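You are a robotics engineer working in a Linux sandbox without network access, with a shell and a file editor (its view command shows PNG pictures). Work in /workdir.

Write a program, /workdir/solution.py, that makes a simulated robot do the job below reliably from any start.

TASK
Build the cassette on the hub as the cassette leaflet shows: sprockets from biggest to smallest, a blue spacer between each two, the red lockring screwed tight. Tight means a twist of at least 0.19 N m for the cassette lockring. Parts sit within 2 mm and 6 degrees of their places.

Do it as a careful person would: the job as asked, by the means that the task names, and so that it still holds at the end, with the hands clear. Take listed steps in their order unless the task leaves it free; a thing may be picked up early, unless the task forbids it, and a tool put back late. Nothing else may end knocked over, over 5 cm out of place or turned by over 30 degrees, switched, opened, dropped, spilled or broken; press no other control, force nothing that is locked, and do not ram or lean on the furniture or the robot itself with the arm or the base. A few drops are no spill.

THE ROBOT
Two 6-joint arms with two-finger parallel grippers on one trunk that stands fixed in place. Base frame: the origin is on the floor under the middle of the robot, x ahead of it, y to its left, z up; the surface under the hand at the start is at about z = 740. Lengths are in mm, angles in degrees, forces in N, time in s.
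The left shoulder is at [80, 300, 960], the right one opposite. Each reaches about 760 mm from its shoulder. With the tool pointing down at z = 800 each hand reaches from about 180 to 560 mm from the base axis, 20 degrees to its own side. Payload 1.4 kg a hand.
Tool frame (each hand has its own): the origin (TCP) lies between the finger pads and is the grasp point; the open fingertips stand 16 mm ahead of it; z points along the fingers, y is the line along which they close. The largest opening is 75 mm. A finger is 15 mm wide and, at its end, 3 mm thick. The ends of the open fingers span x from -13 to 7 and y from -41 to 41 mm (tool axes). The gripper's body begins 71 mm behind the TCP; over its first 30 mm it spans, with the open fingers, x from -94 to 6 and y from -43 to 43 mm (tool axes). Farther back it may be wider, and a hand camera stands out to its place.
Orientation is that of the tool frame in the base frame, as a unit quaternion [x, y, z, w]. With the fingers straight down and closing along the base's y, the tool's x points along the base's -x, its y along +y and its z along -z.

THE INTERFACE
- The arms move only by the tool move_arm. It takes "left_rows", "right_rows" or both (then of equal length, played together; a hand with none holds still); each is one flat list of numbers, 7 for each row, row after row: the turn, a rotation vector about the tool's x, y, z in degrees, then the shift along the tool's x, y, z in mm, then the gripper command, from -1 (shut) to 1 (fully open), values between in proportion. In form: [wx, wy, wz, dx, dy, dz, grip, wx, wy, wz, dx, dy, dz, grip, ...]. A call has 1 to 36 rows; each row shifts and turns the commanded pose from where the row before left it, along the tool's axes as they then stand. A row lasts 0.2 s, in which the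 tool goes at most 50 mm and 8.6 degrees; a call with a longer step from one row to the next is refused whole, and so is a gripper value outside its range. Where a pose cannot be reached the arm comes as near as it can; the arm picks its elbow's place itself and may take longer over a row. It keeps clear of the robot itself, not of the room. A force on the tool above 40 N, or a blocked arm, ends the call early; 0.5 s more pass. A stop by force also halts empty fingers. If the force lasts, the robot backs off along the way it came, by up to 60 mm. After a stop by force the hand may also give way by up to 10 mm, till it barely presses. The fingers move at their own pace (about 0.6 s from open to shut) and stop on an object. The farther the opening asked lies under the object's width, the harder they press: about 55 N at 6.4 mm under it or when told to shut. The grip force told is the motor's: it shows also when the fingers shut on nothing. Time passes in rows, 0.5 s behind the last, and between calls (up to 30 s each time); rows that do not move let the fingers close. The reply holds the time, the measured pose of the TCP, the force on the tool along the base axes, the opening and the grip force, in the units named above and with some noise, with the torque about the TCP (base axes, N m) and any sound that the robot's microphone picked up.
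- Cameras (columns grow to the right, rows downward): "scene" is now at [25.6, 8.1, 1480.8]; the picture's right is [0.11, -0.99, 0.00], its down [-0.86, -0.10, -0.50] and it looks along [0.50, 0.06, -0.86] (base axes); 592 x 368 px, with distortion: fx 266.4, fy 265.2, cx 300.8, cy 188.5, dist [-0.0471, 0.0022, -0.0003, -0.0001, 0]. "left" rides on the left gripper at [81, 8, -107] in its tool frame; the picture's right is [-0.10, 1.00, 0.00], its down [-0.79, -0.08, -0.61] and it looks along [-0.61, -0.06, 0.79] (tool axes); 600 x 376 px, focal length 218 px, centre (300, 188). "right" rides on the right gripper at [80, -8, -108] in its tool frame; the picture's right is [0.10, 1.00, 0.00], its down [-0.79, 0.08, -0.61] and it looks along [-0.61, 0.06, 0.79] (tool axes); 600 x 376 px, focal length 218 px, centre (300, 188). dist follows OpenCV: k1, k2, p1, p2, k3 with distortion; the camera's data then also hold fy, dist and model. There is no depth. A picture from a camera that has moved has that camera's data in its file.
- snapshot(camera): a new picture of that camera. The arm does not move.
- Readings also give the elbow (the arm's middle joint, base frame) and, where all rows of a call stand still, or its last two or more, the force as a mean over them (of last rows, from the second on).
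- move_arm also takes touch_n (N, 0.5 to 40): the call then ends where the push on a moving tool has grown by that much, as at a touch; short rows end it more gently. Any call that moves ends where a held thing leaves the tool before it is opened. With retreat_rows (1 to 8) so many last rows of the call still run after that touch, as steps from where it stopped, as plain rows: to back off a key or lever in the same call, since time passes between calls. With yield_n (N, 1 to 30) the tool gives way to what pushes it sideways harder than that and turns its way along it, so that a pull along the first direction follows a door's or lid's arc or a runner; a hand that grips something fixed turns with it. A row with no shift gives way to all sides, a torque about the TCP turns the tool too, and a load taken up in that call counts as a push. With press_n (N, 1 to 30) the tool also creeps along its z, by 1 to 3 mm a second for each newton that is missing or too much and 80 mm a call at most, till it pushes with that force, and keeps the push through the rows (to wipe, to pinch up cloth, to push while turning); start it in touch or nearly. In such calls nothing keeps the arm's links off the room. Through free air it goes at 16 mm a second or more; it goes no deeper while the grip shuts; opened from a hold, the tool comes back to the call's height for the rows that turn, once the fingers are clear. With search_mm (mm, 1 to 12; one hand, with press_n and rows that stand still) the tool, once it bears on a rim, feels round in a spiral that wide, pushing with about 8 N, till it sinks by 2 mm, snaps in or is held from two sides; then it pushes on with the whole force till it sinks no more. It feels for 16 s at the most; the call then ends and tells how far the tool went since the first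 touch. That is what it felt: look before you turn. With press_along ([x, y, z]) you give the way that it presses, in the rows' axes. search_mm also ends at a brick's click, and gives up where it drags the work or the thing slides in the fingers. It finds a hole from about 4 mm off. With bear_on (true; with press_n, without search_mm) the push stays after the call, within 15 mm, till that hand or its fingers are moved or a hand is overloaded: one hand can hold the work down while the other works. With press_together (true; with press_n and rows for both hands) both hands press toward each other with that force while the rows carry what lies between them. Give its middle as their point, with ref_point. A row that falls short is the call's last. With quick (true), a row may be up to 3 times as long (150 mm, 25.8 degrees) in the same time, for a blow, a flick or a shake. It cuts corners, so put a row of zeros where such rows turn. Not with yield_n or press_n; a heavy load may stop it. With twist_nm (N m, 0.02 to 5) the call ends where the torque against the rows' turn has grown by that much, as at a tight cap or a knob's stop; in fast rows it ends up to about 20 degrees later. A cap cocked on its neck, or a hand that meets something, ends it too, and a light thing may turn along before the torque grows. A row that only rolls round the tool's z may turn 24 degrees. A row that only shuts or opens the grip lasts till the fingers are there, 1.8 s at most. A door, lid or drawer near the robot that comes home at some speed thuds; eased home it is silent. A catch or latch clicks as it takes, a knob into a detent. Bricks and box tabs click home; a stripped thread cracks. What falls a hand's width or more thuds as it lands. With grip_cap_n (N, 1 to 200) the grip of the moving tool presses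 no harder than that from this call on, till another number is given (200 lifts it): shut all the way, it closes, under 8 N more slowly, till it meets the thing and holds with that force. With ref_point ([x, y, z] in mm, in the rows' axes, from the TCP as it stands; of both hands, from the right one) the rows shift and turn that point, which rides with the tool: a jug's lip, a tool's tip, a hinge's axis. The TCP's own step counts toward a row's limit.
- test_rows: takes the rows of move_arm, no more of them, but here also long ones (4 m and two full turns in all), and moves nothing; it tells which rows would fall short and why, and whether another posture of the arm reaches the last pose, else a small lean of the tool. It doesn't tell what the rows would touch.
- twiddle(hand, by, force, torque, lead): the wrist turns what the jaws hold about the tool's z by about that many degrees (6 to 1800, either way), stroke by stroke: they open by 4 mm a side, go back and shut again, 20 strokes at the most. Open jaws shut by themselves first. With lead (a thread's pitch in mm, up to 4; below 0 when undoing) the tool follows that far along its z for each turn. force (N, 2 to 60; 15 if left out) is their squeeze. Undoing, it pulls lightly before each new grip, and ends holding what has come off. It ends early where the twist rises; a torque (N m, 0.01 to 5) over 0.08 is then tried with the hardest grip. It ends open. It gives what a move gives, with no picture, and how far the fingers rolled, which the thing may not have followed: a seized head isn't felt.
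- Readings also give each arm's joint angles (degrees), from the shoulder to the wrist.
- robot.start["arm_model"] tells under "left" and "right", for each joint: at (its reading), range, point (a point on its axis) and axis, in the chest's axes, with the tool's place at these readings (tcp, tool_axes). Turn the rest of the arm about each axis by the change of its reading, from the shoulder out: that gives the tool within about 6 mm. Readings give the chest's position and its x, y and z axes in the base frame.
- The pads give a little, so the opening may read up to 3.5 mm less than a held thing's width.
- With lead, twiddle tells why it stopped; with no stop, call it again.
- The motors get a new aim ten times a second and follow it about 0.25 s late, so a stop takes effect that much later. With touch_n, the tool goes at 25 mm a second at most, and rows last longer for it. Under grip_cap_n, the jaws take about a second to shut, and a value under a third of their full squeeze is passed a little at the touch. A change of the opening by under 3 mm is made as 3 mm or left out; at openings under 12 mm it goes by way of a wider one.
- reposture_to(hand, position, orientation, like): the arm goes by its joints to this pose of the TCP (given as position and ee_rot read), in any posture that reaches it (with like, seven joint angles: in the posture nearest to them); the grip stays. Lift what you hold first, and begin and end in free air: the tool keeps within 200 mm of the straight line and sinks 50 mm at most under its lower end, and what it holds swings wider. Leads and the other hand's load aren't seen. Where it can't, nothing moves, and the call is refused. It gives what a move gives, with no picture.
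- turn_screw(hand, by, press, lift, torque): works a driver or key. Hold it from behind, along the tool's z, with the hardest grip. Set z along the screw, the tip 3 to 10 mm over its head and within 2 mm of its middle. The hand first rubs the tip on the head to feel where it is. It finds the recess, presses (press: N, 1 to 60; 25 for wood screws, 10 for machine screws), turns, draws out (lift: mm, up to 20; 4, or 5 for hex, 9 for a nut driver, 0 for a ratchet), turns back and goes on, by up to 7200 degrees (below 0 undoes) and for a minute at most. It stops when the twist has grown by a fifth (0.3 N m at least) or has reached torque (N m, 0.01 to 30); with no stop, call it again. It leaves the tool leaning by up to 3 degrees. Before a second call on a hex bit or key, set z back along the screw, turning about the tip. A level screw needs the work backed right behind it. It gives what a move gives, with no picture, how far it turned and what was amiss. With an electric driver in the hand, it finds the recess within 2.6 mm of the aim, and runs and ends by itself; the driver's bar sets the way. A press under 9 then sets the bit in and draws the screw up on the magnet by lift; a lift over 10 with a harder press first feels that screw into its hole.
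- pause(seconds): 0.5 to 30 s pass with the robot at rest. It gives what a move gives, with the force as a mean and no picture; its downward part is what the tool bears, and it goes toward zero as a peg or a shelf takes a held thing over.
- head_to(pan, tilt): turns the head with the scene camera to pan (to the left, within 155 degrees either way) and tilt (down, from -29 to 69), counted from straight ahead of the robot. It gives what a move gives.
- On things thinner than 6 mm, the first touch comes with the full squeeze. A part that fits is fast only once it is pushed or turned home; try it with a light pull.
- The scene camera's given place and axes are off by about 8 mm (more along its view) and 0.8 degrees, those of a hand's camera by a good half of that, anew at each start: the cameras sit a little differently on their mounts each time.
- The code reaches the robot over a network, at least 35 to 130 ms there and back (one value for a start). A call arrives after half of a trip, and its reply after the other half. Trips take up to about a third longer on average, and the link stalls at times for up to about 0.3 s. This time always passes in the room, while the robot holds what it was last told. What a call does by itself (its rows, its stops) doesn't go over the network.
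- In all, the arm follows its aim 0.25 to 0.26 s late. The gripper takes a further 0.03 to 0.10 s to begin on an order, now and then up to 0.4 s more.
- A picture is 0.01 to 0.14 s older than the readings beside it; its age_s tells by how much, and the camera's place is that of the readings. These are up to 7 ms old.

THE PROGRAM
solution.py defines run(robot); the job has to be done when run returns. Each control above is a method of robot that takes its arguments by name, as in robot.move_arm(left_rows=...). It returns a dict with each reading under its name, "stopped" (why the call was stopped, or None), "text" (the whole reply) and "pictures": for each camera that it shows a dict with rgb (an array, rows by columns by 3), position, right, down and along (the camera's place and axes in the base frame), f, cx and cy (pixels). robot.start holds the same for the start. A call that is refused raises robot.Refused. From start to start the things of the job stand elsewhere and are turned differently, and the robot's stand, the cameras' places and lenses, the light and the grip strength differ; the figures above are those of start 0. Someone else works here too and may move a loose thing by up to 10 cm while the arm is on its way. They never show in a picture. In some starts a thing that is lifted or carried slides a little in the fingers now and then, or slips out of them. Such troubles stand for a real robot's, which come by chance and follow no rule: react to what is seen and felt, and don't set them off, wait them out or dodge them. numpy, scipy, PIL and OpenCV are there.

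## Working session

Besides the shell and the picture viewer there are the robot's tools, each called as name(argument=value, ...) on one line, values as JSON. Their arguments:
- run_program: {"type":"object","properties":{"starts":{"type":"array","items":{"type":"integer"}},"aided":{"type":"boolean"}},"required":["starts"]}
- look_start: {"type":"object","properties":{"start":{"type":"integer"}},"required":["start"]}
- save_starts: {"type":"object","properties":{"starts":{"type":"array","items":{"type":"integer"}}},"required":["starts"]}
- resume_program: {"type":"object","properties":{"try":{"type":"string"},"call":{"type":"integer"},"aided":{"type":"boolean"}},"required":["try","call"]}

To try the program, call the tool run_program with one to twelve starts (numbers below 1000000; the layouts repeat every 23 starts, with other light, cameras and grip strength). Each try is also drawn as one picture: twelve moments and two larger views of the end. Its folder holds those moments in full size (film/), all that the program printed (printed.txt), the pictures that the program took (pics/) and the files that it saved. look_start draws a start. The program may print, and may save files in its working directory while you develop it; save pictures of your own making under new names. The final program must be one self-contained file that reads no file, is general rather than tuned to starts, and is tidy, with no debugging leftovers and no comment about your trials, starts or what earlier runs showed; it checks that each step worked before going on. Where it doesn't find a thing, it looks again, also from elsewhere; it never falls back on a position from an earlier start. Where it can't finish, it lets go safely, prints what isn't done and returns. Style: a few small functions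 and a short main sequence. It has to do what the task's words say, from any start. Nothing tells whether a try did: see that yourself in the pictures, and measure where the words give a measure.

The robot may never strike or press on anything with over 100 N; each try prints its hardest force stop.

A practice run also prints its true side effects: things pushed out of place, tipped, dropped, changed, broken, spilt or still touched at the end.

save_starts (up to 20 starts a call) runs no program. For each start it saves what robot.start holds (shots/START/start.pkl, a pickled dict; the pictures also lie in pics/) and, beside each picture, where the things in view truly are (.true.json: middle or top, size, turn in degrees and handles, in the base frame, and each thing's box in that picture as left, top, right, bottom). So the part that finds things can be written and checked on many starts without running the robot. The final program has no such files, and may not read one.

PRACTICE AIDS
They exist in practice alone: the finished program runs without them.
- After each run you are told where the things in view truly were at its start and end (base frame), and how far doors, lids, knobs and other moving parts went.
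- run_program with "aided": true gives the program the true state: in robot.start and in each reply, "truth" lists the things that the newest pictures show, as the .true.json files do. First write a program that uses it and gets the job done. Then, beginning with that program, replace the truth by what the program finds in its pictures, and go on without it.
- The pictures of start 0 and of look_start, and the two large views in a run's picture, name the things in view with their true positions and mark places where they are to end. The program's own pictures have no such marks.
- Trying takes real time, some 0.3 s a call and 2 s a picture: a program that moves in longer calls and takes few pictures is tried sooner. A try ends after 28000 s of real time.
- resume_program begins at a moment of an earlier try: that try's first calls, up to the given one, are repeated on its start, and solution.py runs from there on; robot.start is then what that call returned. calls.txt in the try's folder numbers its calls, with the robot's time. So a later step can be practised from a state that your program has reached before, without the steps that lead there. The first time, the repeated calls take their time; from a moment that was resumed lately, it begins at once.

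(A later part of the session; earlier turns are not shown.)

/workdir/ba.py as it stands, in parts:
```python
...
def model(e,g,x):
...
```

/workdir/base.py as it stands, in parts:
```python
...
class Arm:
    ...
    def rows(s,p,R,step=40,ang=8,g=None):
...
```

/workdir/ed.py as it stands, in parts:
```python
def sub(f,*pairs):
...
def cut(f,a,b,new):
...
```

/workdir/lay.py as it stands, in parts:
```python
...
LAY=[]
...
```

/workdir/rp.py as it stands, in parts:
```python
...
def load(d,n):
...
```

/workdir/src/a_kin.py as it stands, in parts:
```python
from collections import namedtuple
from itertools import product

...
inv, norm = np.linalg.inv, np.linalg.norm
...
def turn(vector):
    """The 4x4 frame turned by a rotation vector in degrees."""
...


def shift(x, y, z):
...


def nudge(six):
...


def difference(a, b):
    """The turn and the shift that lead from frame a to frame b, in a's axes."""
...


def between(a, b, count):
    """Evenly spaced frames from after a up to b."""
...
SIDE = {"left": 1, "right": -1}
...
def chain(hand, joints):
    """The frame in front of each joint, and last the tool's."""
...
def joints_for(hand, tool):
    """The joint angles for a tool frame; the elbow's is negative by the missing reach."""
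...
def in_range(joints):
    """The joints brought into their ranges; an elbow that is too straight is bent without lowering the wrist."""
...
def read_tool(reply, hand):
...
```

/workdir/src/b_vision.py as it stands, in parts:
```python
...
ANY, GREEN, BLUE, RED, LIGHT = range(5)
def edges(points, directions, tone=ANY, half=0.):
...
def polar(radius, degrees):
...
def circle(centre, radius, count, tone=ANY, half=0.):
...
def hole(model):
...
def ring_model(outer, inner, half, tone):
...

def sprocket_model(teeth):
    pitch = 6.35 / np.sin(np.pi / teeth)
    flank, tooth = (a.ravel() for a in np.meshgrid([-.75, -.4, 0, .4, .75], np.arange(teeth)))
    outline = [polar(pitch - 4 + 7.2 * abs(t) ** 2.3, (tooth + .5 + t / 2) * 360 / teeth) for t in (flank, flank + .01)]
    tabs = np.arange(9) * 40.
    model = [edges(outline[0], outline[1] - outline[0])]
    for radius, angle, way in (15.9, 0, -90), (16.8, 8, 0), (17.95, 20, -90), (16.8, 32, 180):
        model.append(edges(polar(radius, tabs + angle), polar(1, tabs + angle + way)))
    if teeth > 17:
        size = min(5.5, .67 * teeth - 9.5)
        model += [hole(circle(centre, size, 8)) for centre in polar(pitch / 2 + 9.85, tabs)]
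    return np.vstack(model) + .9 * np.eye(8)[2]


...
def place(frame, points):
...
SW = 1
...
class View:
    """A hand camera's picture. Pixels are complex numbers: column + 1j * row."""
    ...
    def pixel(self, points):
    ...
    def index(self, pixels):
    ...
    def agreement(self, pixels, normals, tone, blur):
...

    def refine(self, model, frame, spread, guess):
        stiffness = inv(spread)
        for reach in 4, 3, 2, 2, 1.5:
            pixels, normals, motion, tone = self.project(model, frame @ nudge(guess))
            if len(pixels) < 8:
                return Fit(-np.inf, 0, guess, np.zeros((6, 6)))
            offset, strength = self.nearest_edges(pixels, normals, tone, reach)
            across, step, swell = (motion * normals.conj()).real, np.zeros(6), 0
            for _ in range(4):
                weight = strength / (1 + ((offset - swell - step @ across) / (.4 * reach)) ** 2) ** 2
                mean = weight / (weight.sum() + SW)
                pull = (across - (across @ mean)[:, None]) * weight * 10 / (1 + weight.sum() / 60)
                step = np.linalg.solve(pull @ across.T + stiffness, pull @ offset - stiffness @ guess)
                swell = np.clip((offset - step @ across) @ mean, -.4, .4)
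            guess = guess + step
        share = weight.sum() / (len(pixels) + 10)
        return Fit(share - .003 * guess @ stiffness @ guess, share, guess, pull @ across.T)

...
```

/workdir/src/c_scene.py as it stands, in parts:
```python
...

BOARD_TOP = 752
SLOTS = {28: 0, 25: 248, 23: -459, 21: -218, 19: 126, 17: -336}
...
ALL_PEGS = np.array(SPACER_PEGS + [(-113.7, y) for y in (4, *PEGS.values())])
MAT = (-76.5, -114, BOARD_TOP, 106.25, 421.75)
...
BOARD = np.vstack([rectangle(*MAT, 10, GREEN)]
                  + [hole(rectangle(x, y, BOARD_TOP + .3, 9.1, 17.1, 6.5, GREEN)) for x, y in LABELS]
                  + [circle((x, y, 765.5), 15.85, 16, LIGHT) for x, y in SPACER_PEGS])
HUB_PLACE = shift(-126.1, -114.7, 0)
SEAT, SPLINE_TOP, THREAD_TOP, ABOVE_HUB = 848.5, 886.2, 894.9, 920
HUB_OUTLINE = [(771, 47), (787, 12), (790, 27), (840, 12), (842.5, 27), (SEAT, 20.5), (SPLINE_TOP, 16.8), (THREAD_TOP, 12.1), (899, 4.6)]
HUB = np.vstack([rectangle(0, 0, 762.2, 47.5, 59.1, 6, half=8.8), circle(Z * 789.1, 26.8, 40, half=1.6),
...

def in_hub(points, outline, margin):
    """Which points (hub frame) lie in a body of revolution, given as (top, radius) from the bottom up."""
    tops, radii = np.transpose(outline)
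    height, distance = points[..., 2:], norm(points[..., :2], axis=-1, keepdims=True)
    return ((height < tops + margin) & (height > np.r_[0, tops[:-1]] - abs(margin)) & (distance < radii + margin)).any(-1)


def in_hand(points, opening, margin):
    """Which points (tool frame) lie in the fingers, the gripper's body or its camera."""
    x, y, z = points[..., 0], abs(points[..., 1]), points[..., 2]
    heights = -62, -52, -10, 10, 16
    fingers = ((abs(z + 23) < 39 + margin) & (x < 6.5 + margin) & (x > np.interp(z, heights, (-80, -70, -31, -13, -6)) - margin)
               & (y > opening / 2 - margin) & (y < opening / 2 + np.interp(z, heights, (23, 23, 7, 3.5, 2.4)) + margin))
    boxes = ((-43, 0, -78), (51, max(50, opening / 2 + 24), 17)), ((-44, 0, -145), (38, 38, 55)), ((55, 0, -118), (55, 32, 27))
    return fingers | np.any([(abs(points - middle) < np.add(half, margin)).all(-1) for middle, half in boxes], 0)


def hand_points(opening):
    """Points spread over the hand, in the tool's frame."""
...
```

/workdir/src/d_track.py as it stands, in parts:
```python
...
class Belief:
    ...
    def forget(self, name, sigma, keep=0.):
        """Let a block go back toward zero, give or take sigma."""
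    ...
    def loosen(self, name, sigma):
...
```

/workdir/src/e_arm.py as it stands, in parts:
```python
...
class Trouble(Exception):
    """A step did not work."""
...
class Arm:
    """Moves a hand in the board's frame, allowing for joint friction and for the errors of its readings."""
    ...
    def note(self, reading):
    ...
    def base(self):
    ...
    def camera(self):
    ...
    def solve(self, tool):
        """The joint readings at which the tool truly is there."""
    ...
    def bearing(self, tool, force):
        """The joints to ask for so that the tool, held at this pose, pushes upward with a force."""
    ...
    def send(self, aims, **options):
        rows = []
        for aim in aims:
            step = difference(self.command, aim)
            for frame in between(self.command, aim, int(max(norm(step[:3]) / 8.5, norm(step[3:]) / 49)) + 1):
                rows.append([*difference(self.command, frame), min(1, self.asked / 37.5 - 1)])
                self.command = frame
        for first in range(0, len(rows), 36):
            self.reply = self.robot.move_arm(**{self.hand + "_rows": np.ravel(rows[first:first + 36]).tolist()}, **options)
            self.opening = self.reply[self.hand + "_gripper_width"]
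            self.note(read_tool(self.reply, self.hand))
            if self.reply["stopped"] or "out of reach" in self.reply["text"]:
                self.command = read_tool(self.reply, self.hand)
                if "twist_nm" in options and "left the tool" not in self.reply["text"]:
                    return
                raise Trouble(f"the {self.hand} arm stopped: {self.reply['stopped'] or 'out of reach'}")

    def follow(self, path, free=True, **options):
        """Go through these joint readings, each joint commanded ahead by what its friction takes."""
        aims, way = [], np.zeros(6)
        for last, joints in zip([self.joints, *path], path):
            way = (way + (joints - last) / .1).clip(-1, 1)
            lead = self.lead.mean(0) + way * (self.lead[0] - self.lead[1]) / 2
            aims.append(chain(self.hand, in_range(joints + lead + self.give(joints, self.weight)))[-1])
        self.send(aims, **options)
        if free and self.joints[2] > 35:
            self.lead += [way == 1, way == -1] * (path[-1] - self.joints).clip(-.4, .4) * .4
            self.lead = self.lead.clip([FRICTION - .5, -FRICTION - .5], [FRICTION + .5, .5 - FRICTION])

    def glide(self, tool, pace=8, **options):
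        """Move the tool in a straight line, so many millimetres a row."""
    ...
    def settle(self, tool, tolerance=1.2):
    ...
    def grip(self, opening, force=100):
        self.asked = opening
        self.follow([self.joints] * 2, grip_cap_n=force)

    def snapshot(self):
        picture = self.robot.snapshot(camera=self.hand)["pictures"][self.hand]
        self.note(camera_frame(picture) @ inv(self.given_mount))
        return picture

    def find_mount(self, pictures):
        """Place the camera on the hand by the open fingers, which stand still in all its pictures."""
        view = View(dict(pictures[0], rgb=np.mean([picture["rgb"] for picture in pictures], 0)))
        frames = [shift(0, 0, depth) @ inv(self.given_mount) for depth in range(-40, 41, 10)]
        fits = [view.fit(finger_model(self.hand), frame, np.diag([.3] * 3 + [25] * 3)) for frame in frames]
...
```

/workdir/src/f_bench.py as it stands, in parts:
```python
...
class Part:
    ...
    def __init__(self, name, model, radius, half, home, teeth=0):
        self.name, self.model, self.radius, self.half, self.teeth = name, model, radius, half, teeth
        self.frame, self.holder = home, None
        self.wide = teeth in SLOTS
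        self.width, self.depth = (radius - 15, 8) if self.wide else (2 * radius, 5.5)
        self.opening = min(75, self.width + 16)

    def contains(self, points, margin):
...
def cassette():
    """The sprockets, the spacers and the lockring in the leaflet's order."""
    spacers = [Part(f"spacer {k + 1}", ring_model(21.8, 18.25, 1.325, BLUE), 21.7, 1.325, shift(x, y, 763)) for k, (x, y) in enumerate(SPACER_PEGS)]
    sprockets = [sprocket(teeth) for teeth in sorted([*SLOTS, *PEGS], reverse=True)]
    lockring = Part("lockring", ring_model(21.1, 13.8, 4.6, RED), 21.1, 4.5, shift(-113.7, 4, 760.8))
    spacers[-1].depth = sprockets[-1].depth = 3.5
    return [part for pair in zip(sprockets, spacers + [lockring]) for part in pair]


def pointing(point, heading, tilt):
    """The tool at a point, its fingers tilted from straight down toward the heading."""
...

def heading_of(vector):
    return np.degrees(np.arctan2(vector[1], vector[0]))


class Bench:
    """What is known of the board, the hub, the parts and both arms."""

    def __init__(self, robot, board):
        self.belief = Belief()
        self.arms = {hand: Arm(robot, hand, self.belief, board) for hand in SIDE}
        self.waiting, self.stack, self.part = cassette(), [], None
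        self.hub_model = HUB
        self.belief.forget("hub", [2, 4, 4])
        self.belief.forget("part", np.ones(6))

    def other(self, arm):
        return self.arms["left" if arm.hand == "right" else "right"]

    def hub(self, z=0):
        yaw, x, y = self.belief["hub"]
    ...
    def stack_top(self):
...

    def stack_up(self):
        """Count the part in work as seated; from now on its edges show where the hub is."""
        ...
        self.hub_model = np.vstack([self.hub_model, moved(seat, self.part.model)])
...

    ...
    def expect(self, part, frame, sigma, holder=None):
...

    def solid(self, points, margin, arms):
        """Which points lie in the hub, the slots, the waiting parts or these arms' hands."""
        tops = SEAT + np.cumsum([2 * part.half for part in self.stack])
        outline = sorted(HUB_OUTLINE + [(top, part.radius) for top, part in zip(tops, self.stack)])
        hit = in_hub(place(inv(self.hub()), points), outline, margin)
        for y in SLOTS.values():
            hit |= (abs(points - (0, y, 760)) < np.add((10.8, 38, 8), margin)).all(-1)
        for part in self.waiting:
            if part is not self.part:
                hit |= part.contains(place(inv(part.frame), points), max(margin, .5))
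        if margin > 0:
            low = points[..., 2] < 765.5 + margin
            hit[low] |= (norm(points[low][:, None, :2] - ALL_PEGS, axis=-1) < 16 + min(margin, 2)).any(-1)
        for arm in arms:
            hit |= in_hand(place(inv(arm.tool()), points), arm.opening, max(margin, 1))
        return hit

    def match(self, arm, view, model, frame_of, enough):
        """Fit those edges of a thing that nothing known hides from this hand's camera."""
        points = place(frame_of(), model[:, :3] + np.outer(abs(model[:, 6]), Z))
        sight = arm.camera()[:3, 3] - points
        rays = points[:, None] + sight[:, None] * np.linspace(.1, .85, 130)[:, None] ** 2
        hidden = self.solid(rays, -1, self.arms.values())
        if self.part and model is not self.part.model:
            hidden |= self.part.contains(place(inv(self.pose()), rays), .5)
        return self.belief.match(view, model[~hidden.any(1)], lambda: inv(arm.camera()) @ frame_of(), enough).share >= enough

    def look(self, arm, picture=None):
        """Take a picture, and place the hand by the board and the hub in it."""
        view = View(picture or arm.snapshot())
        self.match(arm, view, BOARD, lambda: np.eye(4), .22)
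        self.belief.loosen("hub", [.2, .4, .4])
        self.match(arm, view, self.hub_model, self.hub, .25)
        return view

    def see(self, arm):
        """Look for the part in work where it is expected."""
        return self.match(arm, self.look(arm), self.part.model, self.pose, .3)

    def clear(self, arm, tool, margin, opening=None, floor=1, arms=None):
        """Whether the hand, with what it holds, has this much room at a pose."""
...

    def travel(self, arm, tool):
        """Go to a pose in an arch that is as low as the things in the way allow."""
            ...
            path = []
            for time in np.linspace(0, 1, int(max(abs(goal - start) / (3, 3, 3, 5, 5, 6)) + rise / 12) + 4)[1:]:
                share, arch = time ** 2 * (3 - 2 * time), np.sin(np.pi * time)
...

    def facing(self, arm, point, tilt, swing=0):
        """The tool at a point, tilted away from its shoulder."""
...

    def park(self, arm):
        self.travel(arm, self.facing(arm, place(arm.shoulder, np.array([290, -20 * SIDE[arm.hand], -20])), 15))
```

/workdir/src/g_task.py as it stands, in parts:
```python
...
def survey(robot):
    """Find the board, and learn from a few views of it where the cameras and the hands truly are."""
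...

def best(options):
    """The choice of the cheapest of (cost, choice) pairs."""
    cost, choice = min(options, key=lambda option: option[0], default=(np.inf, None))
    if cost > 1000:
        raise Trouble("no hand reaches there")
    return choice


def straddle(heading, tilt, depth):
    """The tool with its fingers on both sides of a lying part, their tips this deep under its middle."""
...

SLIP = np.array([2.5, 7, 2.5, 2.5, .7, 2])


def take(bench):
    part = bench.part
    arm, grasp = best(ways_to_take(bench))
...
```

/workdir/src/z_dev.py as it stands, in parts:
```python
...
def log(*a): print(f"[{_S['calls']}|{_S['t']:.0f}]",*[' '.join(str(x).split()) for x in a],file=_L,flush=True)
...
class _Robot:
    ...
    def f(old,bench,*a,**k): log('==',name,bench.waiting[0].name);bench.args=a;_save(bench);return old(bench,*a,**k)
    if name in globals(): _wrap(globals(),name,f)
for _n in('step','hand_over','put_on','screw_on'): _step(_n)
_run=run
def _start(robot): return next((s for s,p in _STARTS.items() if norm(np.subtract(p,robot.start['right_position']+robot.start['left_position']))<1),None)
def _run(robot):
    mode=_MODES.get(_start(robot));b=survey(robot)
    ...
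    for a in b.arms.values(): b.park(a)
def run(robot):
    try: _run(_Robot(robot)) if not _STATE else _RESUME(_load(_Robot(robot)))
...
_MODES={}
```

```bash
cd /workdir && cp -r src old/src_022 && cat > x.py <<'E'
from ed import *
# ---- vision
sub('src/b_vision.py','SW = 1\n','','weight.sum() + SW','weight.sum() + 1',
'''    def refine(self, model, frame, spread, guess):
''','''    def refine(self, model, frame, spread, guess):
        """Pull the model onto the nearest edges. Bright things look swollen, which must not count as nearness."""
''')
# ---- arm
cut('src/e_arm.py','        for first in range(0, len(rows), 36):','    def follow','''        for first in range(0, len(rows), 36):
            self.reply = self.robot.move_arm(**{self.hand + "_rows": np.ravel(rows[first:first + 36]).tolist()}, **options)
            self.note(read_tool(self.reply, self.hand))
            halt = self.reply["stopped"] or "out of reach" * ("out of reach" in self.reply["text"])
            for arm in self, self.other:
                arm.opening = self.reply[arm.hand + "_gripper_width"]
                if halt and (arm is self or arm.hand + " hand" in halt):
                    arm.command = read_tool(self.reply, arm.hand)
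            if halt:
                raise Trouble(f"the {self.hand} arm's move ended early ({halt})")

''')
sub('src/e_arm.py','''        self.follow([self.joints] * 2, grip_cap_n=force)
''','''        self.follow([self.joints] * 2, grip_cap_n=force)

    def let_go(self, gap):
        """Stop pushing, then open the fingers by a gap."""
        self.weight = 0
        self.follow([self.joints])
        self.grip(min(75, self.opening + gap))

    def lift(self, height):
        self.glide(shift(0, 0, height) @ self.tool(), free=False)
''')
# ---- scene
sub('src/c_scene.py','BOARD_TOP = 752','TABLE_TOP, BOARD_TOP, LEAFLETS = 740, 752, 120','848.5, 886.2,','848.5, 886.7,','(771, 47), ','',
'''def in_hub(''','''def in_box(points, middle, half, margin):
    return (abs(points - middle) < np.add(half, margin)).all(-1)


def in_hub(''','''np.any([(abs(points - middle) < np.add(half, margin)).all(-1) for middle, half in boxes], 0)''','np.any([in_box(points, *box, margin) for box in boxes], 0)')
# ---- bench
sub('src/f_bench.py','(radius - 15, 8)','(radius - 15, 12)',
'''        self.frame, self.holder = home, None
''','''        self.home, self.frame, self.holder, self.tried = home, home, None, []
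''',
'''        self.belief.forget("hub", [2, 4, 4])''','''        left, right = self.arms.values()
        left.other, right.other = right, left
        self.belief.forget("hub", [2, 4, 4])''',
'''    def other(self, arm):
        return self.arms["left" if arm.hand == "right" else "right"]

''','')
cut('src/f_bench.py','    def solid','    def travel','''    def solid(self, points, margin, arms):
        """Which points lie in the hub, its jig, the slots, the pegs, the waiting parts or these arms' hands."""
        tops = SEAT + np.cumsum([2 * part.half for part in self.stack])
        outline = sorted(HUB_OUTLINE + [(top, part.radius) for top, part in zip(tops, self.stack)])
        local = place(inv(self.hub()), points)
        hit = in_hub(local, outline, margin) | in_box(local, (0, 0, 762), (47.5, 59, 9), margin)
        for y in SLOTS.values():
            hit |= in_box(points, (0, y, 760), (10.8, 38, 8), margin)
        for part in self.waiting:
            if part is not self.part:
                hit |= part.contains(place(inv(part.frame), points), max(margin, .5))
        if margin > 0:
            low = points[..., 2] < 765.5 + margin
            hit[low] |= (norm(points[low][:, None, :2] - ALL_PEGS, axis=-1) < 16 + min(margin, 2)).any(-1)
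            hit |= points[..., 0] > LEAFLETS
        for arm in arms:
            hit |= in_hand(place(inv(arm.tool()), points), arm.opening, max(margin, 1))
        return hit

    def visible(self, arm, model, frame):
        """Those edges of a thing that nothing known hides from this hand's camera."""
        points = place(frame, model[:, :3] + np.outer(abs(model[:, 6]), Z))
        sight = arm.camera()[:3, 3] - points
        rays = points[:, None] + sight[:, None] * np.linspace(.1, .85, 130)[:, None] ** 2
        hidden = self.solid(rays, -1, self.arms.values())
        if self.part and model is not self.part.model:
            hidden |= self.part.contains(place(inv(self.pose()), rays), .5)
        return model[~hidden.any(1)]

    def match(self, arm, view, model, frame_of, enough):
        fit = self.belief.match(view, self.visible(arm, model, frame_of()), lambda: inv(arm.camera()) @ frame_of(), enough)
        return fit.share >= enough

    def look(self, arm, picture=None):
        """Take a picture, and place the hand by the board and the hub in it."""
        view = View(picture or arm.snapshot())
        view.shows_board = self.match(arm, view, BOARD, lambda: np.eye(4), .22)
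        self.belief.loosen("hub", [.2, .4, .4])
        view.shows_hub = self.match(arm, view, self.hub_model, self.hub, .25)
        return view

    def see(self, arm):
        """Look for the part in work where it is expected, then less and less strictly."""
        view = self.look(arm)
        for doubt, enough in (.25, .45), (1, .42), (2, .3 if self.part.teeth else .25):
            self.belief.loosen("part", doubt * (SLIP if self.part.holder else NUDGED))
            if self.match(arm, view, self.part.model, self.pose, enough):
                return True
        return False

    def clear(self, arm, tool, margin, grasping=False):
        """Whether the hand, with what it holds, has this much room at a pose."""
        part = self.part
        points = hand_points(part.opening if grasping else max(arm.opening, arm.asked))
        if part and part.holder is arm:
            points = np.vstack([points, place(part.frame, part.model[:, :3])])
        wrist = arm.base() @ chain(arm.hand, joints_for(arm.hand, inv(arm.base()) @ tool))[3]
        points = np.vstack([place(tool, points), place(wrist, np.array(list(product((-38, 0, 38), repeat=3))))])
        floor = np.where(in_box(points[:, :2], MAT[:2], MAT[3:], 4), BOARD_TOP, TABLE_TOP)
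        if grasping:
            return not ((points[:, 2] < floor) | self.solid(points, margin, ())).any()
        if part and not part.holder and part.contains(place(inv(self.pose()), points), margin).any():
            return False
        return not ((points[:, 2] < floor + margin) | self.solid(points, margin, [arm.other])).any()

''')
sub('src/f_bench.py','''class Bench:''','''SLIP = np.array([2.5, 7, 2.5, 2.5, .7, 2])
NUDGED = np.array([2, 2, 3, 2, 2, 1])


class Bench:''','''ring_model(21.1, 13.8, 4.6, RED), 21.1''','''lockring_model(), 21.1''','(3, 3, 3, 5, 5, 6)','(3.5, 3.5, 3.5, 6, 6, 7)')
sub('src/b_vision.py','''def sprocket_model''','''def lockring_model():
    return np.vstack([circle(0, 21.1, 48, RED, 4.6), circle(Z * 4.6, 21.1, 24), hole(circle(Z * 4.6, 13.2, 32))])


def sprocket_model''')
cut('src/f_bench.py','    def park',None,'''    def park(self, arm):
        tool = self.facing(arm, place(arm.shoulder, np.array([275, 70 * SIDE[arm.hand], -20])), 15)
        if norm(difference(arm.tool(), tool)) > 20:
            self.travel(arm, tool)

    def watch(self, arm, point):
        """Bring a hand's camera as near to a point as is good for seeing it."""
        poses = (self.facing(arm, point + Z * 75, tilt, SIDE[arm.hand] * -20) @ shift(40 + back, 0, -15 - back)
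                 for back, tilt in product(range(0, 150, 20), range(0, 50, 5)))
        self.travel(arm, best((rank, pose) for rank, pose in enumerate(poses) if arm.slack(pose) > 3 and self.clear(arm, pose, 8)))
''')
sub('src/f_bench.py','''def heading_of(''','''def best(options):
    """The choice of the cheapest of (cost, choice) pairs."""
    cost, choice = min(options, key=lambda option: option[0], default=(np.inf, None))
    if cost > 1000:
        raise Trouble("no hand reaches there")
    return choice


def heading_of(''')
# ---- task
cut('src/g_task.py','def best(options)',None,'''def straddle(heading, tilt, depth, middle=(2, 0, 12)):
    """The tool with its fingers on both sides of a lying part, their tips this deep under its middle."""
    grasp = pointing((0, 0, 0), heading, tilt) @ inv(shift(*middle))
    return shift(0, 0, depth_of(grasp) - depth) @ grasp


def depth_of(grasp):
    return -place(grasp, np.array([6, 0, 16]))[2]


def stands(frame):
    return abs(frame[2, 2]) < .5


def pinched(grasp):
    return abs(grasp[2, 1]) > .8


def grasps(part):
    """Ways to hold a part by its edges, as (cost, tool frame in the part's frame).

    A sprocket that is too wide for the fingers is held between its bore and its rim.
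    Where there is no room under a part, upright fingers still get hold of its edges."""
    if stands(part.frame):
        styles = [(abs(tilt - 24) / 2 + lean ** 2 / 15, tilt, lean, part.depth) for tilt, lean in product((20, 26, 32, 36), range(0, 21, 5))]
    else:
        styles = [(abs(tilt - 12) / 2 + 5 * (part.depth - depth), tilt, 0, depth) for tilt in range(5, 46, 5) for depth in {part.depth, 3 + 4 * part.wide}]
        styles += [(40 + 3 * tilt, tilt, 0, part.half) for tilt in range(0, 31, 5)]
    for (cost, tilt, lean, depth), angle in product(styles, range(0, 360, 10)):
        if not part.wide:
            yield cost, straddle(angle, tilt, depth)
        for side in (1, -1) * part.wide:
            inner = turn(Z * (angle - 90 * side)) @ shift(0, side * 14, 0) @ turn(X * -side * lean)
            yield cost, inner @ straddle(0, tilt, depth, (-min(7.5, tilt / 2), 0, 0)) @ shift(0, side * part.width / 2, 0)


def strain(arm, *tools):
    """A cost for how near these poses bring the arm to its limits."""
    slack = arm.slack(*tools) if arm.slack(tools[-1]) > 2 else 0
    return abs(arm.solve(tools[0])) @ (.05, 0, 0, 0, .05, .1) - 1.5 * min(slack, 12) if slack > 2 else np.inf


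def crowding(free):
    """A cost for how little room there is, by a test of whether a margin is free."""
    return 60 / (sum(map(free, (2, 5, 10, 15))) + .01) ** 1.5


def placements(bench, arm, grasp):
    """Ways to hold the part over the hub, its notches over the ribs, as (cost, frame on the hub's axis)."""
    lowest = THREAD_TOP if bench.part.wide and not pinched(grasp) else bench.stack_top()
    for angle, droop in product(range(30, 390, 40 if bench.part.teeth else 20), (1, 2, 3, 4) if pinched(grasp) else (0,)):
        frame = turn(Z * angle) @ turn(np.cross(Z, grasp[:3, 2]) * droop)
        tools = [bench.hub(z) @ frame @ grasp for z in (ABOVE_HUB, lowest)]
        yield droop ** 2 / 2 + strain(arm, *tools, tools[1] @ shift(0, 0, -30 * pinched(grasp))), frame


def approach(bench, grasp):
    """The poses on the way to a grasp of the part; a shallow one ends just above it."""
    pose, depth = bench.pose(), depth_of(grasp)
    heights = depth + 15, depth + 4, 3.5 * (depth < bench.part.half + .1)
    return [shift(0, 0, lift) @ pose @ shift(0, 0, height) @ grasp for lift, height in zip((15, 0, 0), heights)]


def ways_to_take(bench):
    options = []
    for (cost, grasp), arm in product(grasps(bench.part), bench.arms.values()):
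        tools = approach(bench, grasp)
        cost += strain(arm, *tools) + max(0, (MAT[1] - tools[0][1, 3]) * SIDE[arm.hand]) / 20
        if cost < np.inf:
            cost += 15 * sum(norm(difference(tool, tools[-1])) < 15 for tool in bench.part.tried)
            options.append((cost, arm, grasp, tools))
    options.sort(key=lambda option: option[0])
    for cost, arm, grasp, tools in islice((option for option in options if bench.clear(option[1], option[3][-1], 2, True)), 80):
        cost += min(cost for cost, _ in placements(bench, arm, grasp))
        yield cost + crowding(lambda margin: all(bench.clear(arm, tool, margin, True) for tool in tools)), (arm, grasp)


def see_part(bench, arm):
    if not bench.see(arm):
        raise Trouble("it is not where it should be")


def take(bench):
    part = bench.part
    arm, grasp = best(ways_to_take(bench))
    log('  plan', arm.hand, np.degrees(np.arcsin(grasp[2, :2])), 'depth %.1f' % depth_of(grasp), arm.solve(bench.pose() @ grasp))
    part.tried.append(approach(bench, grasp)[-1])
    bench.park(arm.other)
    arm.asked = part.opening
    bench.travel(arm, approach(bench, grasp)[0])
    for stage, tolerance in (1, 2.5), (2, 1.2), (2, 1.5):
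        see_part(bench, arm)
        arm.settle(approach(bench, grasp)[stage], tolerance)
    if depth_of(grasp) < part.half + .1:
        arm.follow([arm.bearing(bench.pose() @ grasp, -push) for push in (0, 0, 1, 3, 5)], free=False)
        arm.weight = -5
        log('   pressed', difference(bench.pose() @ grasp, arm.tool()))
    arm.grip(0)
    if abs(arm.opening - part.width) > 8:
        raise Trouble("the fingers missed it")
    held = inv(arm.tool()) @ bench.pose()
    held[1, 3] = inv(grasp)[1, 3]
    bench.expect(part, arm.tool() @ held, SLIP + (0, 0, 4 * part.wide, 0, part.wide, 0), arm)
    lift_out(arm, stands(bench.pose()))
    see_part(bench, arm)


def lift_out(arm, slotted):
    """Lift the held part. A sprocket jams in its slot if the hand lags behind it, so the hand goes ahead."""
    start = arm.tool()
    for ahead in slotted, 2 * slotted:
        arm.follow([arm.solve(shift(ahead * (2 + z / 5), 0, z) @ start) for z in range(0, 33, 4)], free=False)
        log('   lifted', (arm.tool() - start)[:3, 3], arm.opening)
        if arm.tool()[2, 3] > start[2, 3] + 20:
            return
        arm.glide(start, free=False)
    arm.let_go(14)
    raise Trouble("it is stuck")


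def on_hub(bench):
    """How far the part is from the hub's axis, and how high."""
    x, y, z = (inv(bench.hub()) @ bench.pose())[:3, 3]
    return np.hypot(x, y), z


def rim_grasp(part, arm, angle):
    return turn(Z * angle) @ shift(max(part.radius + 3, 44), 0, 0) @ turn(Y * -90) @ turn(Z * 90 * SIDE[arm.hand])


def at_rim(bench, grasp):
    """The level tool for a pinch of the part, which may lie askew."""
    pose = bench.pose()
    level, rim = turn(Z * heading_of(pose[:3, 0])), -grasp[:3, 2] * (bench.part.radius - 6)
    return shift(*place(pose, rim) - place(level, rim)) @ level @ grasp


def pinches(bench, arms):
    for arm, angle in product(arms, range(0, 360, 3)):
        grasp = rim_grasp(bench.part, arm, angle)
        tool = at_rim(bench, grasp)
        cost = strain(arm, tool, tool @ shift(0, 0, -45))
        if cost < np.inf and not bench.solid(place(tool, hand_points(24)), 2, [arm.other] * (len(arms) == 1)).any():
            yield cost / 2 + min(cost for cost, _ in placements(bench, arm, grasp)), (arm, grasp)


def pinch(bench):
    """Take a wide sprocket by its faces, from the other hand or from the top of the hub."""
    part, giver = bench.part, bench.part.holder
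    arm, grasp = best(pinches(bench, [giver.other] if giver else bench.arms.values()))
    log('  plan', arm.hand, arm.solve(at_rim(bench, grasp)))
    if not giver:
        bench.park(arm)
        bench.watch(arm.other, bench.hub(SPLINE_TOP)[:3, 3])
    arm.asked = 24
    bench.travel(arm, at_rim(bench, grasp) @ shift(0, 0, -45))
    for back, tolerance in (20, 2.5), (0, 1.5):
        bench.look(arm)
        arm.settle(at_rim(bench, grasp) @ shift(0, 0, -back), tolerance)
    bench.look(arm)
    arm.grip(0)
    if not .5 < arm.opening < 4:
        raise Trouble("the fingers missed its rim")
    see_part(bench, arm.other)
    bench.expect(part, bench.pose(), [3, 3, 3, 2, 2, 2], arm)
    if giver:
        giver.grip(part.opening)
        giver.lift(30)
        bench.watch(giver, bench.hub(SPLINE_TOP)[:3, 3])


def carry(bench):
    """Bring the part over the hub, leaving room at a wide sprocket's rim for the other hand."""
    part, arm = bench.part, bench.part.holder
    grasp = inv(bench.pose()) @ arm.tool()
    taker = place(rim_grasp(part, arm.other, -90 * SIDE[arm.hand]), hand_points(24))

    def nearness(frame):
        return crowding(lambda margin: not in_hand(place(inv(frame @ grasp), taker), arm.opening, 8 + 2 * margin).any())

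    frame = best((cost + (nearness(frame) if part.wide else 0), frame) for cost, frame in placements(bench, arm, grasp))
    bench.travel(arm, bench.hub(ABOVE_HUB) @ frame @ grasp)
    see_part(bench, arm)


def thread_on(bench, watcher, rest, sink):
    """Lower the held part over the hub, feeling round for the way in. Tells whether it sank past its resting height."""
    arm = bench.part.holder
    frame = best(placements(bench, arm, inv(bench.pose()) @ arm.tool()))
    at = lambda z, twist=0: bench.hub(z) @ turn(Z * twist) @ frame @ inv(bench.pose()) @ arm.tool()
    see_part(bench, watcher)
    arm.settle(at(max(THREAD_TOP, rest) + 7), 1.5)
    see_part(bench, watcher)
    for attempt, reach in enumerate((2, 2.5, 3.5, 4.5)):
        arm.settle(at(rest + 4), 1)
        see_part(bench, watcher)
        arm.settle(at(rest + 3.5), 1.2)
        path = [arm.solve(at(z)) for z in (rest + 2, rest + 1, rest)]
        for t in np.linspace(0, 1, int(6 + 4 * reach)):
            size = reach * np.sin(np.pi * t ** 1.5)
            path.append(arm.bearing(shift(*polar(size, (400 + 150 * reach) * t)) @ at(rest - .5, size * np.sin(9 * t)), -.7 - t ** 3))
        arm.follow(path + [arm.bearing(at(rest - 2), -2.5)], free=False)
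        log('   spiral')
        bench.see(watcher)
        offset, z = on_hub(bench)
        if z < rest - 3.5 or z < rest - sink and offset < 2:
            log('   force', arm.reply[arm.hand + '_gripper_force'], 'attempts', attempt + 1)
            return True
    return False


def slide_down(arm, drop):
    down = shift(0, 0, -drop) @ arm.tool()
    for push in range(4):
        if arm.tool()[2, 3] > down[2, 3] + 1.5:
            arm.follow([arm.bearing(tool, -.5 * push) for tool in between(arm.tool(), down, 3 if push else 7)], free=False)
            log('   down', (arm.tool() - down)[:3, 3])


def put_on(bench):
    part, arm = bench.part, bench.part.holder
    watcher = arm.other if part.wide else arm
    rest, seat = bench.rest(), bench.stack_top() + part.half
    if thread_on(bench, watcher, rest, min(3, .3 + .22 * (rest - seat))) and part is not bench.waiting[-1]:
        slide_down(arm, (arm.tool()[2, 3] if part.wide else on_hub(bench)[1]) - seat - (5.5 if bench.stack else 3))
    bench.expect(part, bench.hub(max(seat, rest - 4) if part is bench.waiting[-1] else seat) @ turn(Z * heading_of((inv(bench.hub()) @ bench.pose())[:, 0])), [3, 3, 3, 1, 1, 2])
    arm.let_go(4 if part.wide else 12)
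    if part.wide:
        arm.glide(arm.tool() @ shift(0, 0, -42), 5, free=False)
    arm.lift(20 if part.wide else 930 - arm.tool()[2, 3])
    see_part(bench, watcher)
    if not threaded(bench):
        raise Trouble("it has not gone onto the hub")


def threaded(bench):
    offset, z = on_hub(bench)
    return not bench.part.holder and offset < 2 and bench.stack_top() - 1 < z < bench.rest() - 1


def press_home(bench):
    """See that the part lies on the stack; push it down with both fingertips while it doesn't."""
    part = bench.part
    seat = bench.stack_top() + part.half
    for push in 0, 4, 8:
        if push:
            normal, span = bench.pose()[:3, 2], min(62, 2 * part.radius - 10) if part.teeth else 39
            tools = [(arm, bench.hub(seat) @ straddle(angle, tilt, -part.half, (6, 0, 16)))
                     for arm, angle, tilt in product(bench.arms.values(), range(0, 360, 10), range(10, 41, 10))]
            arm, tool = best((strain(arm, shift(0, 0, ABOVE_HUB - seat) @ tool, tool) - 200 * abs(normal @ tool[:3, 1]), (arm, tool)) for arm, tool in tools)
            bench.park(arm.other)
            arm.asked = span
            bench.travel(arm, shift(0, 0, ABOVE_HUB - seat) @ tool)
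            for z in THREAD_TOP, on_hub(bench)[1] + 6:
                bench.look(arm)
                arm.settle(shift(0, 0, z - seat) @ tool)
            arm.follow([arm.solve(frame) for frame in between(arm.tool(), tool, 8)] + [arm.bearing(tool, -push)], free=False)
            arm.lift(930 - arm.tool()[2, 3])
            bench.expect(part, bench.hub(seat) @ turn(Z * heading_of((inv(bench.hub()) @ bench.pose())[:, 0])), [3, 3, 3, 1, 1, 2])
            see_part(bench, arm)
        if abs(on_hub(bench)[1] - seat) < 1.3 and norm(bench.pose()[:2, 2]) < np.radians(4):
            log('   SEATED %.2f' % (on_hub(bench)[1] - seat))
            return
    raise Trouble("it doesn't slide down to its place")


def screw_tight(bench):
    """Turn the lockring, stroke by stroke, till the twist stands well above what the free turning showed."""
    part, z, twists = bench.part, on_hub(bench)[1], [.14] * 5
    ahead = lambda arm: heading_of(bench.hub()[:3, 3] - arm.shoulder[:3, 3])
    at = lambda arm, angle, lift=0: shift(*bench.hub()[:2, 3], z + lift) @ straddle(ahead(arm) + angle, 22, min(5, z - SPLINE_TOP - .8))
    sweep = lambda arm: [angle for angle in range(80, -81, -8) if arm.slack(at(arm, angle, 3)) > 2]
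    arm = best((norm(difference(arm.tool(), at(arm, 0))) / 50 - len(sweep(arm)), arm) for arm in bench.arms.values() if sweep(arm))
    bench.park(arm.other)
    arm.asked, angle = 54, 0
    bench.travel(arm, at(arm, angle, 20))
    for _ in range(14):
        angles = sweep(arm)
        arm.follow([arm.solve(at(arm, a, 3)) for a in np.linspace(angle, angles[0], len(angles))])
        bench.see(arm)
        z, angle = on_hub(bench)[1], angles[0]
        arm.settle(at(arm, angle))
        arm.grip(0, 40)
        if abs(arm.opening - part.width) > 5:
            raise Trouble("the fingers missed it")
        tight = lambda: min(twists[-2:]) > np.median(twists) + .32
        while angle > angles[-1] and not tight():
            start, angle = angle, max(angles[-1], angle - (4 if max(twists[-2:]) > np.median(twists) + .1 else 24))
            arm.follow([arm.bearing(at(arm, a), -.5) for a in np.arange(angle, start, 6)[::-1]], free=False)
            twists.append(arm.reply[arm.hand + "_ft_torque"][2])
            log('   turn', angle, (arm.tool() - at(arm, angle))[:3, 3], arm.reply[arm.hand + '_ft_torque'], arm.reply[arm.hand + '_contact_force'], arm.opening)
        arm.let_go(13)
        if tight():
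            arm.lift(35)
            see_part(bench, arm)
            if on_hub(bench)[1] > bench.stack_top() + part.half + 3.2:
                raise Trouble("it is tight before it is down")
            return
    raise Trouble("it doesn't get tight")


# ---------------------------------------------------------------- finding a lost part

def lying_places(bench, arm, picture):
    """Frames at which something round and of the part's size seems to lie."""
    part = bench.part
    view = View(dict(picture, rgb=cv2.GaussianBlur(picture["rgb"], (0, 0), 2 if part.teeth else .5)))
    outline = (ring_model(part.radius - 5, 16.8, 0, ANY) if part.teeth else part.model[part.model[:, 7] != ANY])[::2]
    grid = np.array(list(product(range(-380, 130, 5), range(-680, 450, 5), (745, 765))), float)
    grid = grid[view.inside[view.index(view.pixel(place(inv(arm.camera()), grid)))]]
    pixels, ahead = (view.pixel(place(inv(arm.camera()), grid[:, None] + outline[:, :3] + step * outline[:, 3:6])) for step in (0, .1))
    scores = view.agreement(pixels, -1j * np.exp(1j * np.angle(ahead - pixels)), int(outline[0, 7]), 1.5)
    scores = (scores * view.inside[view.index(pixels)]).mean(1)
    for other in bench.waiting[1:]:
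        scores[norm(grid - other.frame[:3, 3], axis=1) < 30] = -1
    for _ in range(6 * bool(len(grid))):
        spot = grid[scores.argmax()]
        scores[norm(grid - spot, axis=1) < 35] = -1
        yield shift(*spot)


def best_sighting(bench, arm, frames, view):
    """The share of the part's edges that the best fit near any of these frames finds, and its frame."""
    part, sightings = bench.part, []
    for frame, angle in product(frames, range(0, 360 if part.teeth else 1, 40)):
        frame = frame @ turn(Z * angle)
        fit = view.fit(bench.visible(arm, part.model, frame), inv(arm.camera()) @ frame, np.diag([8, 8, 10, 4, 4, 6]) ** 2)
        frame = frame @ nudge(fit.nudge)
        if all(norm((frame - other.frame)[:3, 3]) > 20 for other in bench.waiting[1:]):
            sightings.append((fit.share, frame))
    return max(sightings, key=lambda sighting: sighting[0], default=(0, None))


def look_at(bench, point):
    arm = bench.arms["left" if point[1] > MAT[1] else "right"]
    bench.park(arm.other)
    arm.asked = 75
    bench.watch(arm, point)
    return arm, arm.snapshot()


def locate(bench):
    """Search for the part on the hub, in its place on the board, and wherever it may have fallen."""
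    part, seat = bench.part, bench.stack_top() + bench.part.half
    last = bench.pose()
    bench.expect(part, np.eye(4), NUDGED)
    spots = [(*last[:2, 3], SPLINE_TOP if norm((last - bench.hub())[:2, 3]) < 90 else 830), (*bench.hub()[:2, 3], SPLINE_TOP)]
    spots += [(x, MAT[1] + y, 860) for x in (-60, -260) for y in (100, -100, 350, -350)]
    for spot in spots:
        arm, picture = look_at(bench, np.array(spot))
        view = bench.look(arm, picture)
        frames = [last, part.home] + [bench.hub(z) @ turn(Z * 30) for z in np.linspace(seat, bench.rest() + 2, 4)]
        share, frame = best_sighting(bench, arm, frames + list(lying_places(bench, arm, picture)), view)
        log('  sighting', share, frame[:3, 3], np.degrees(frame[:2, 2]))
        if share > .33:
            arm, picture = look_at(bench, frame[:3, 3] + (0, -20 * SIDE[arm.hand], 0))
            share, frame = best_sighting(bench, arm, [frame], bench.look(arm, picture))
            log('  FOUND' if share > .38 else '  not', share, frame[:3, 3], np.degrees(frame[:2, 2]))
            if share > .38:
                return bench.expect(part, frame, NUDGED)
    raise Trouble("it is nowhere to be seen")


def withdraw(bench, arm):
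    """Open a hand that is near things, and draw it back along its fingers."""
    if arm.asked == 0:
        arm.let_go(14)
    if not bench.clear(arm, arm.tool(), 30):
        arm.glide(arm.tool() @ shift(0, 0, -40), free=False)
        arm.lift(15)


def set_down(bench):
    """Lower the held part onto what is under it, and let it go."""
    arm = bench.part.holder
    drop = next(drop for drop in range(0, 1000, 2) if not bench.clear(arm, shift(0, 0, -drop - 2) @ arm.tool(), 1))
    arm.lift(-drop)
    bench.expect(bench.part, bench.pose(), NUDGED)
    withdraw(bench, arm)


def free_hands(bench):
    """Draw back each hand that doesn't hold the part any more."""
    part = bench.part
    if part.holder and (part.holder.asked or part.holder.opening < .5):
        bench.expect(part, bench.pose(), NUDGED)
    for arm in bench.arms.values():
        if arm is not part.holder:
            withdraw(bench, arm)


# ---------------------------------------------------------------- the job

def fit_part(bench):
    """Bring the part in work from wherever it is to its place."""
    part = bench.part
    if not threaded(bench):
        if not part.holder and not (part.wide and on_hub(bench)[0] < 15):
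            take(bench)
        if part.holder and not pinched(inv(part.frame)):
            carry(bench)
        if part.wide and not (part.holder and pinched(inv(part.frame))):
            pinch(bench)
        put_on(bench)
    (screw_tight if part is bench.waiting[-1] else press_home)(bench)


def regroup(bench, attempt):
    free_hands(bench)
    if bench.part.holder and attempt % 2 == 0:
        set_down(bench)
    if not bench.part.holder:
        locate(bench)


def step(bench):
    part = bench.waiting[0]
    bench.expect(part, part.home, [2, 2, 4, .5, 2, 1] if part.wide else [.5, .5, 3, 2, 2, .3])
    persist(bench)


def persist(bench, first=0):
    for attempt in range(first, 7):
        try:
            if attempt:
                regroup(bench, attempt)
            fit_part(bench)
            return bench.stack_up()
        except Trouble as trouble:
            report(bench, trouble)
    raise Trouble(f"the {bench.part.name} could not be fitted")


def main(bench):
    while bench.waiting:
        step(bench)
    for arm in bench.arms.values():
        bench.park(arm)
    log('DONE')


def run(robot):
    main(survey(robot))
''')
sub('src/f_bench.py','''    def stack_up(self):''','''    def rest(self):
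        """The height at which the part in work lies on top of the hub if it doesn't go on."""
        return self.part.half + (THREAD_TOP if self.part is self.waiting[-1] else SPLINE_TOP)

    def stack_up(self):''')
sub('src/a_kin.py','import product','import islice, product')
sub('src/z_dev.py',"('step','hand_over','put_on','screw_on')","('step','carry','pinch','put_on','screw_tight','regroup')")
cut('src/z_dev.py','def _run(robot)','def run(robot)','''def report(b,e): log('TROUBLE',b.part.name,[(f.name,f.lineno) for f in traceback.extract_tb(e.__traceback__) if f.name not in('<lambda>','f','_se','_st','_gr')][1:],repr(e))
def _run(robot):
    b=survey(robot);_MODES.get(_start(robot),_MODES.get('all',main))(b)
''')
E
python3 x.py; cat > plan.py <<'E'
from dev import *
import dev;dev.log=lambda *a:None
def fake(s):
    r=type('R',(),{})();r.start=pickle.load(open(f'shots/{s}/start.pkl','rb'));x,y,a=LAY[s]
    b=Bench(r,shift(x,y,0)@turn(Z*a))
    for arm in b.arms.values(): arm.note(chain(arm.hand,[SIDE[arm.hand]*20,0,90,70,0,0])[-1])
    return b
if __name__=='__main__':
  out=[]
  def fo(self,path,**k):
      d=abs(np.diff([self.joints,*path],axis=0)).max();self.note(chain(self.hand,in_range(path[-1]))[-1]);self.opening=self.asked or (1.6 if self.opening==24 or self.opening<2 else b.part.width)
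      if d>14: out.append('JUMP%d'%d)
  Arm.follow=fo;Bench.see=Bench.look=lambda *a:True
  def lg(*a):
      if 'travel' in a[0]: out.append(f'{a[1]}{a[3]}')
      if 'plan' in a[0]: out.append('t%.0fl%.0f'%tuple(abs(a[2]))+a[3][0]+a[3][6:] if len(a)>3 else 'J5=%.0f'%a[2][4])
  dev.log=lg
  for s in map(int,sys.argv[1:]):
    b=fake(s);t=time.time();out=[]
    while b.waiting:
        p=b.waiting[0];b.expect(p,p.frame,np.ones(6));out.append('| '+(str(p.teeth) if p.teeth else p.name[0]))
        try:
            take(b);carry(b)
            if p.wide:
                pinch(b);tk=p.holder;g=inv(b.pose())@tk.tool();f=best(placements(b,tk,g));T=b.hub(b.stack_top())@f@g;out.append('dr%.0fk%.0f'%(np.degrees(np.arccos(f[2,2])),tk.slack(T)));tk.glide(shift(0,0,26)@T@shift(0,0,-42))
        except Trouble as e: out.append(f'!!{e}')
        b.expect(p,b.hub(b.stack_top()+1),SLIP);b.stack_up()
    print(s,' '.join(out),round(time.time()-t))
E
export OMP_NUM_THREADS=1; (python3 plan.py 5 6 & python3 plan.py 7 13; wait)
```

```text
7 | 28 t36l5d13.9 r0 l0 l80 J5=72 r0 l0 dr3k14 | s t20l0d5.5 l0 r0 r60 | 25 t36l5d13.6 r0 l0 l20 J5=71 r0 l0 dr3k14 | s t20l0d5.5 l0 r0 r40 | 23 t26l5d13.5 r0 r20 J5=-60 l0 r0 dr1k17 | s t20l0d5.5 l0 r0 r20 | 21 t35l10d14.5 r60 r80 J5=-56 l0 r0 dr1k15 | s t20l0d5.5 l0 r0 r20 | 19 t31l10d14.1 r0 l0 l40 J5=70 r0 l0 dr2k12 | s t20l0d5.5 l0 r20 r60 | 17 t31l10d13.8 r20 r40 J5=-56 l0 r0 dr1k17 | s t20l0d5.5 l0 r0 r40 | 15 t30l0d5.5 r0 l0 l20 | s t20l0d5.5 l0 r0 r20 | 14 t30l0d5.5 r0 l0 l0 | s t20l0d3.5 l0 r0 r20 | 13 !!no hand reaches there | l t40l0d5.5 r0 l0 l80 83
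13 | 28 t26l10d15.7 r0 l0 l80 J5=71 r0 l0 dr2k14 | s t30l0d5.5 l0 r0 r60 | 25 t31l10d15.2 r0 l0 l20 J5=70 r0 l0 dr2k15 | s t25l0d5.5 l0 r0 r40 | 23 t26l10d14.8 r0 r20 !!no hand reaches there | s t25l0d5.5 r20 r20 | 21 t35l15d15.6 r40 r80 !!no hand reaches there | s t25l0d5.5 r0 r0 | 19 t35l15d15.1 r0 l0 l40 J5=69 r0 l0 dr1k13 | s t25l0d5.5 l0 r20 r60 | 17 t31l10d13.8 r20 r40 !!no hand reaches there | s t25l0d5.5 r20 r40 | 15 t10l0d5.5 r0 l0 l40 | s t25l0d5.5 l0 r0 r20 | 14 t10l0d5.5 r0 l0 l20 | s t25l0d3.5 l0 r0 r0 | 13 t10l0d3.5 r0 l0 l40 | l t5l0d5.5 l80 l80 119
5 | 28 t26l5d13.9 r0 l0 l80 J5=71 r0 l0 dr2k14 | s t30l0d5.5 l0 r0 r60 | 25 t32l5d13.6 r0 l0 l0 J5=70 r0 l0 dr2k13 | s t25l0d5.5 l0 r0 r20 | 23 t26l10d14.8 r0 r20 J5=-71 l0 r0 dr2k11 | s t25l0d5.5 l0 r0 r20 | 21 t35l15d15.6 r40 r80 J5=-71 l0 r0 dr2k12 | s t25l0d5.5 l0 r0 r0 | 19 t26l10d14.1 r0 l0 l40 J5=69 r0 l0 dr2k16 | s t25l0d5.5 l0 r20 r60 | 17 t25l15d14.5 r20 r40 J5=-70 l0 r0 dr2k13 | s t25l0d5.5 l0 r0 r40 | 15 t20l0d5.5 r0 l0 l20 | s t25l0d5.5 l0 r0 r20 | 14 t20l0d5.5 r0 l0 l20 | s t25l0d3.5 l0 r0 r0 | 13 t20l0d3.5 r0 l0 l40 | l t30l0d5.5 l60 l60 79
6 | 28 t26l5d13.9 r0 l0 l80 J5=77 r0 l0 dr2k6 | s t10l0d5.5 l0 r0 r60 | 25 t26l10d15.2 r0 l0 l0 J5=74 r0 l0 dr3k8 | s t10l0d5.5 l0 r0 r40 | 23 t35l10d14.8 r0 r20 J5=-71 l0 r0 dr2k13 | s t10l0d5.5 l0 r0 r20 | 21 t25l15d15.6 r0 l100 l80 J5=76 r0 l0 dr2k8 | s t10l0d5.5 l0 r0 r20 | 19 t31l10d14.1 r0 l0 l40 J5=75 r0 l0 dr3k13 | s t10l0d5.5 l0 r20 r60 | 17 t35l15d14.5 r20 r40 J5=-69 l0 r0 dr2k15 | s t10l0d5.5 l0 r0 r40 | 15 t20l0d5.5 r0 l0 l40 | s t10l0d5.5 l0 r0 r20 | 14 t20l0d5.5 r0 l0 l20 | s t10l0d3.5 l0 r0 r0 | 13 t20l0d3.5 r0 l0 l40 | l t35l0d5.5 l80 l80 143
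```

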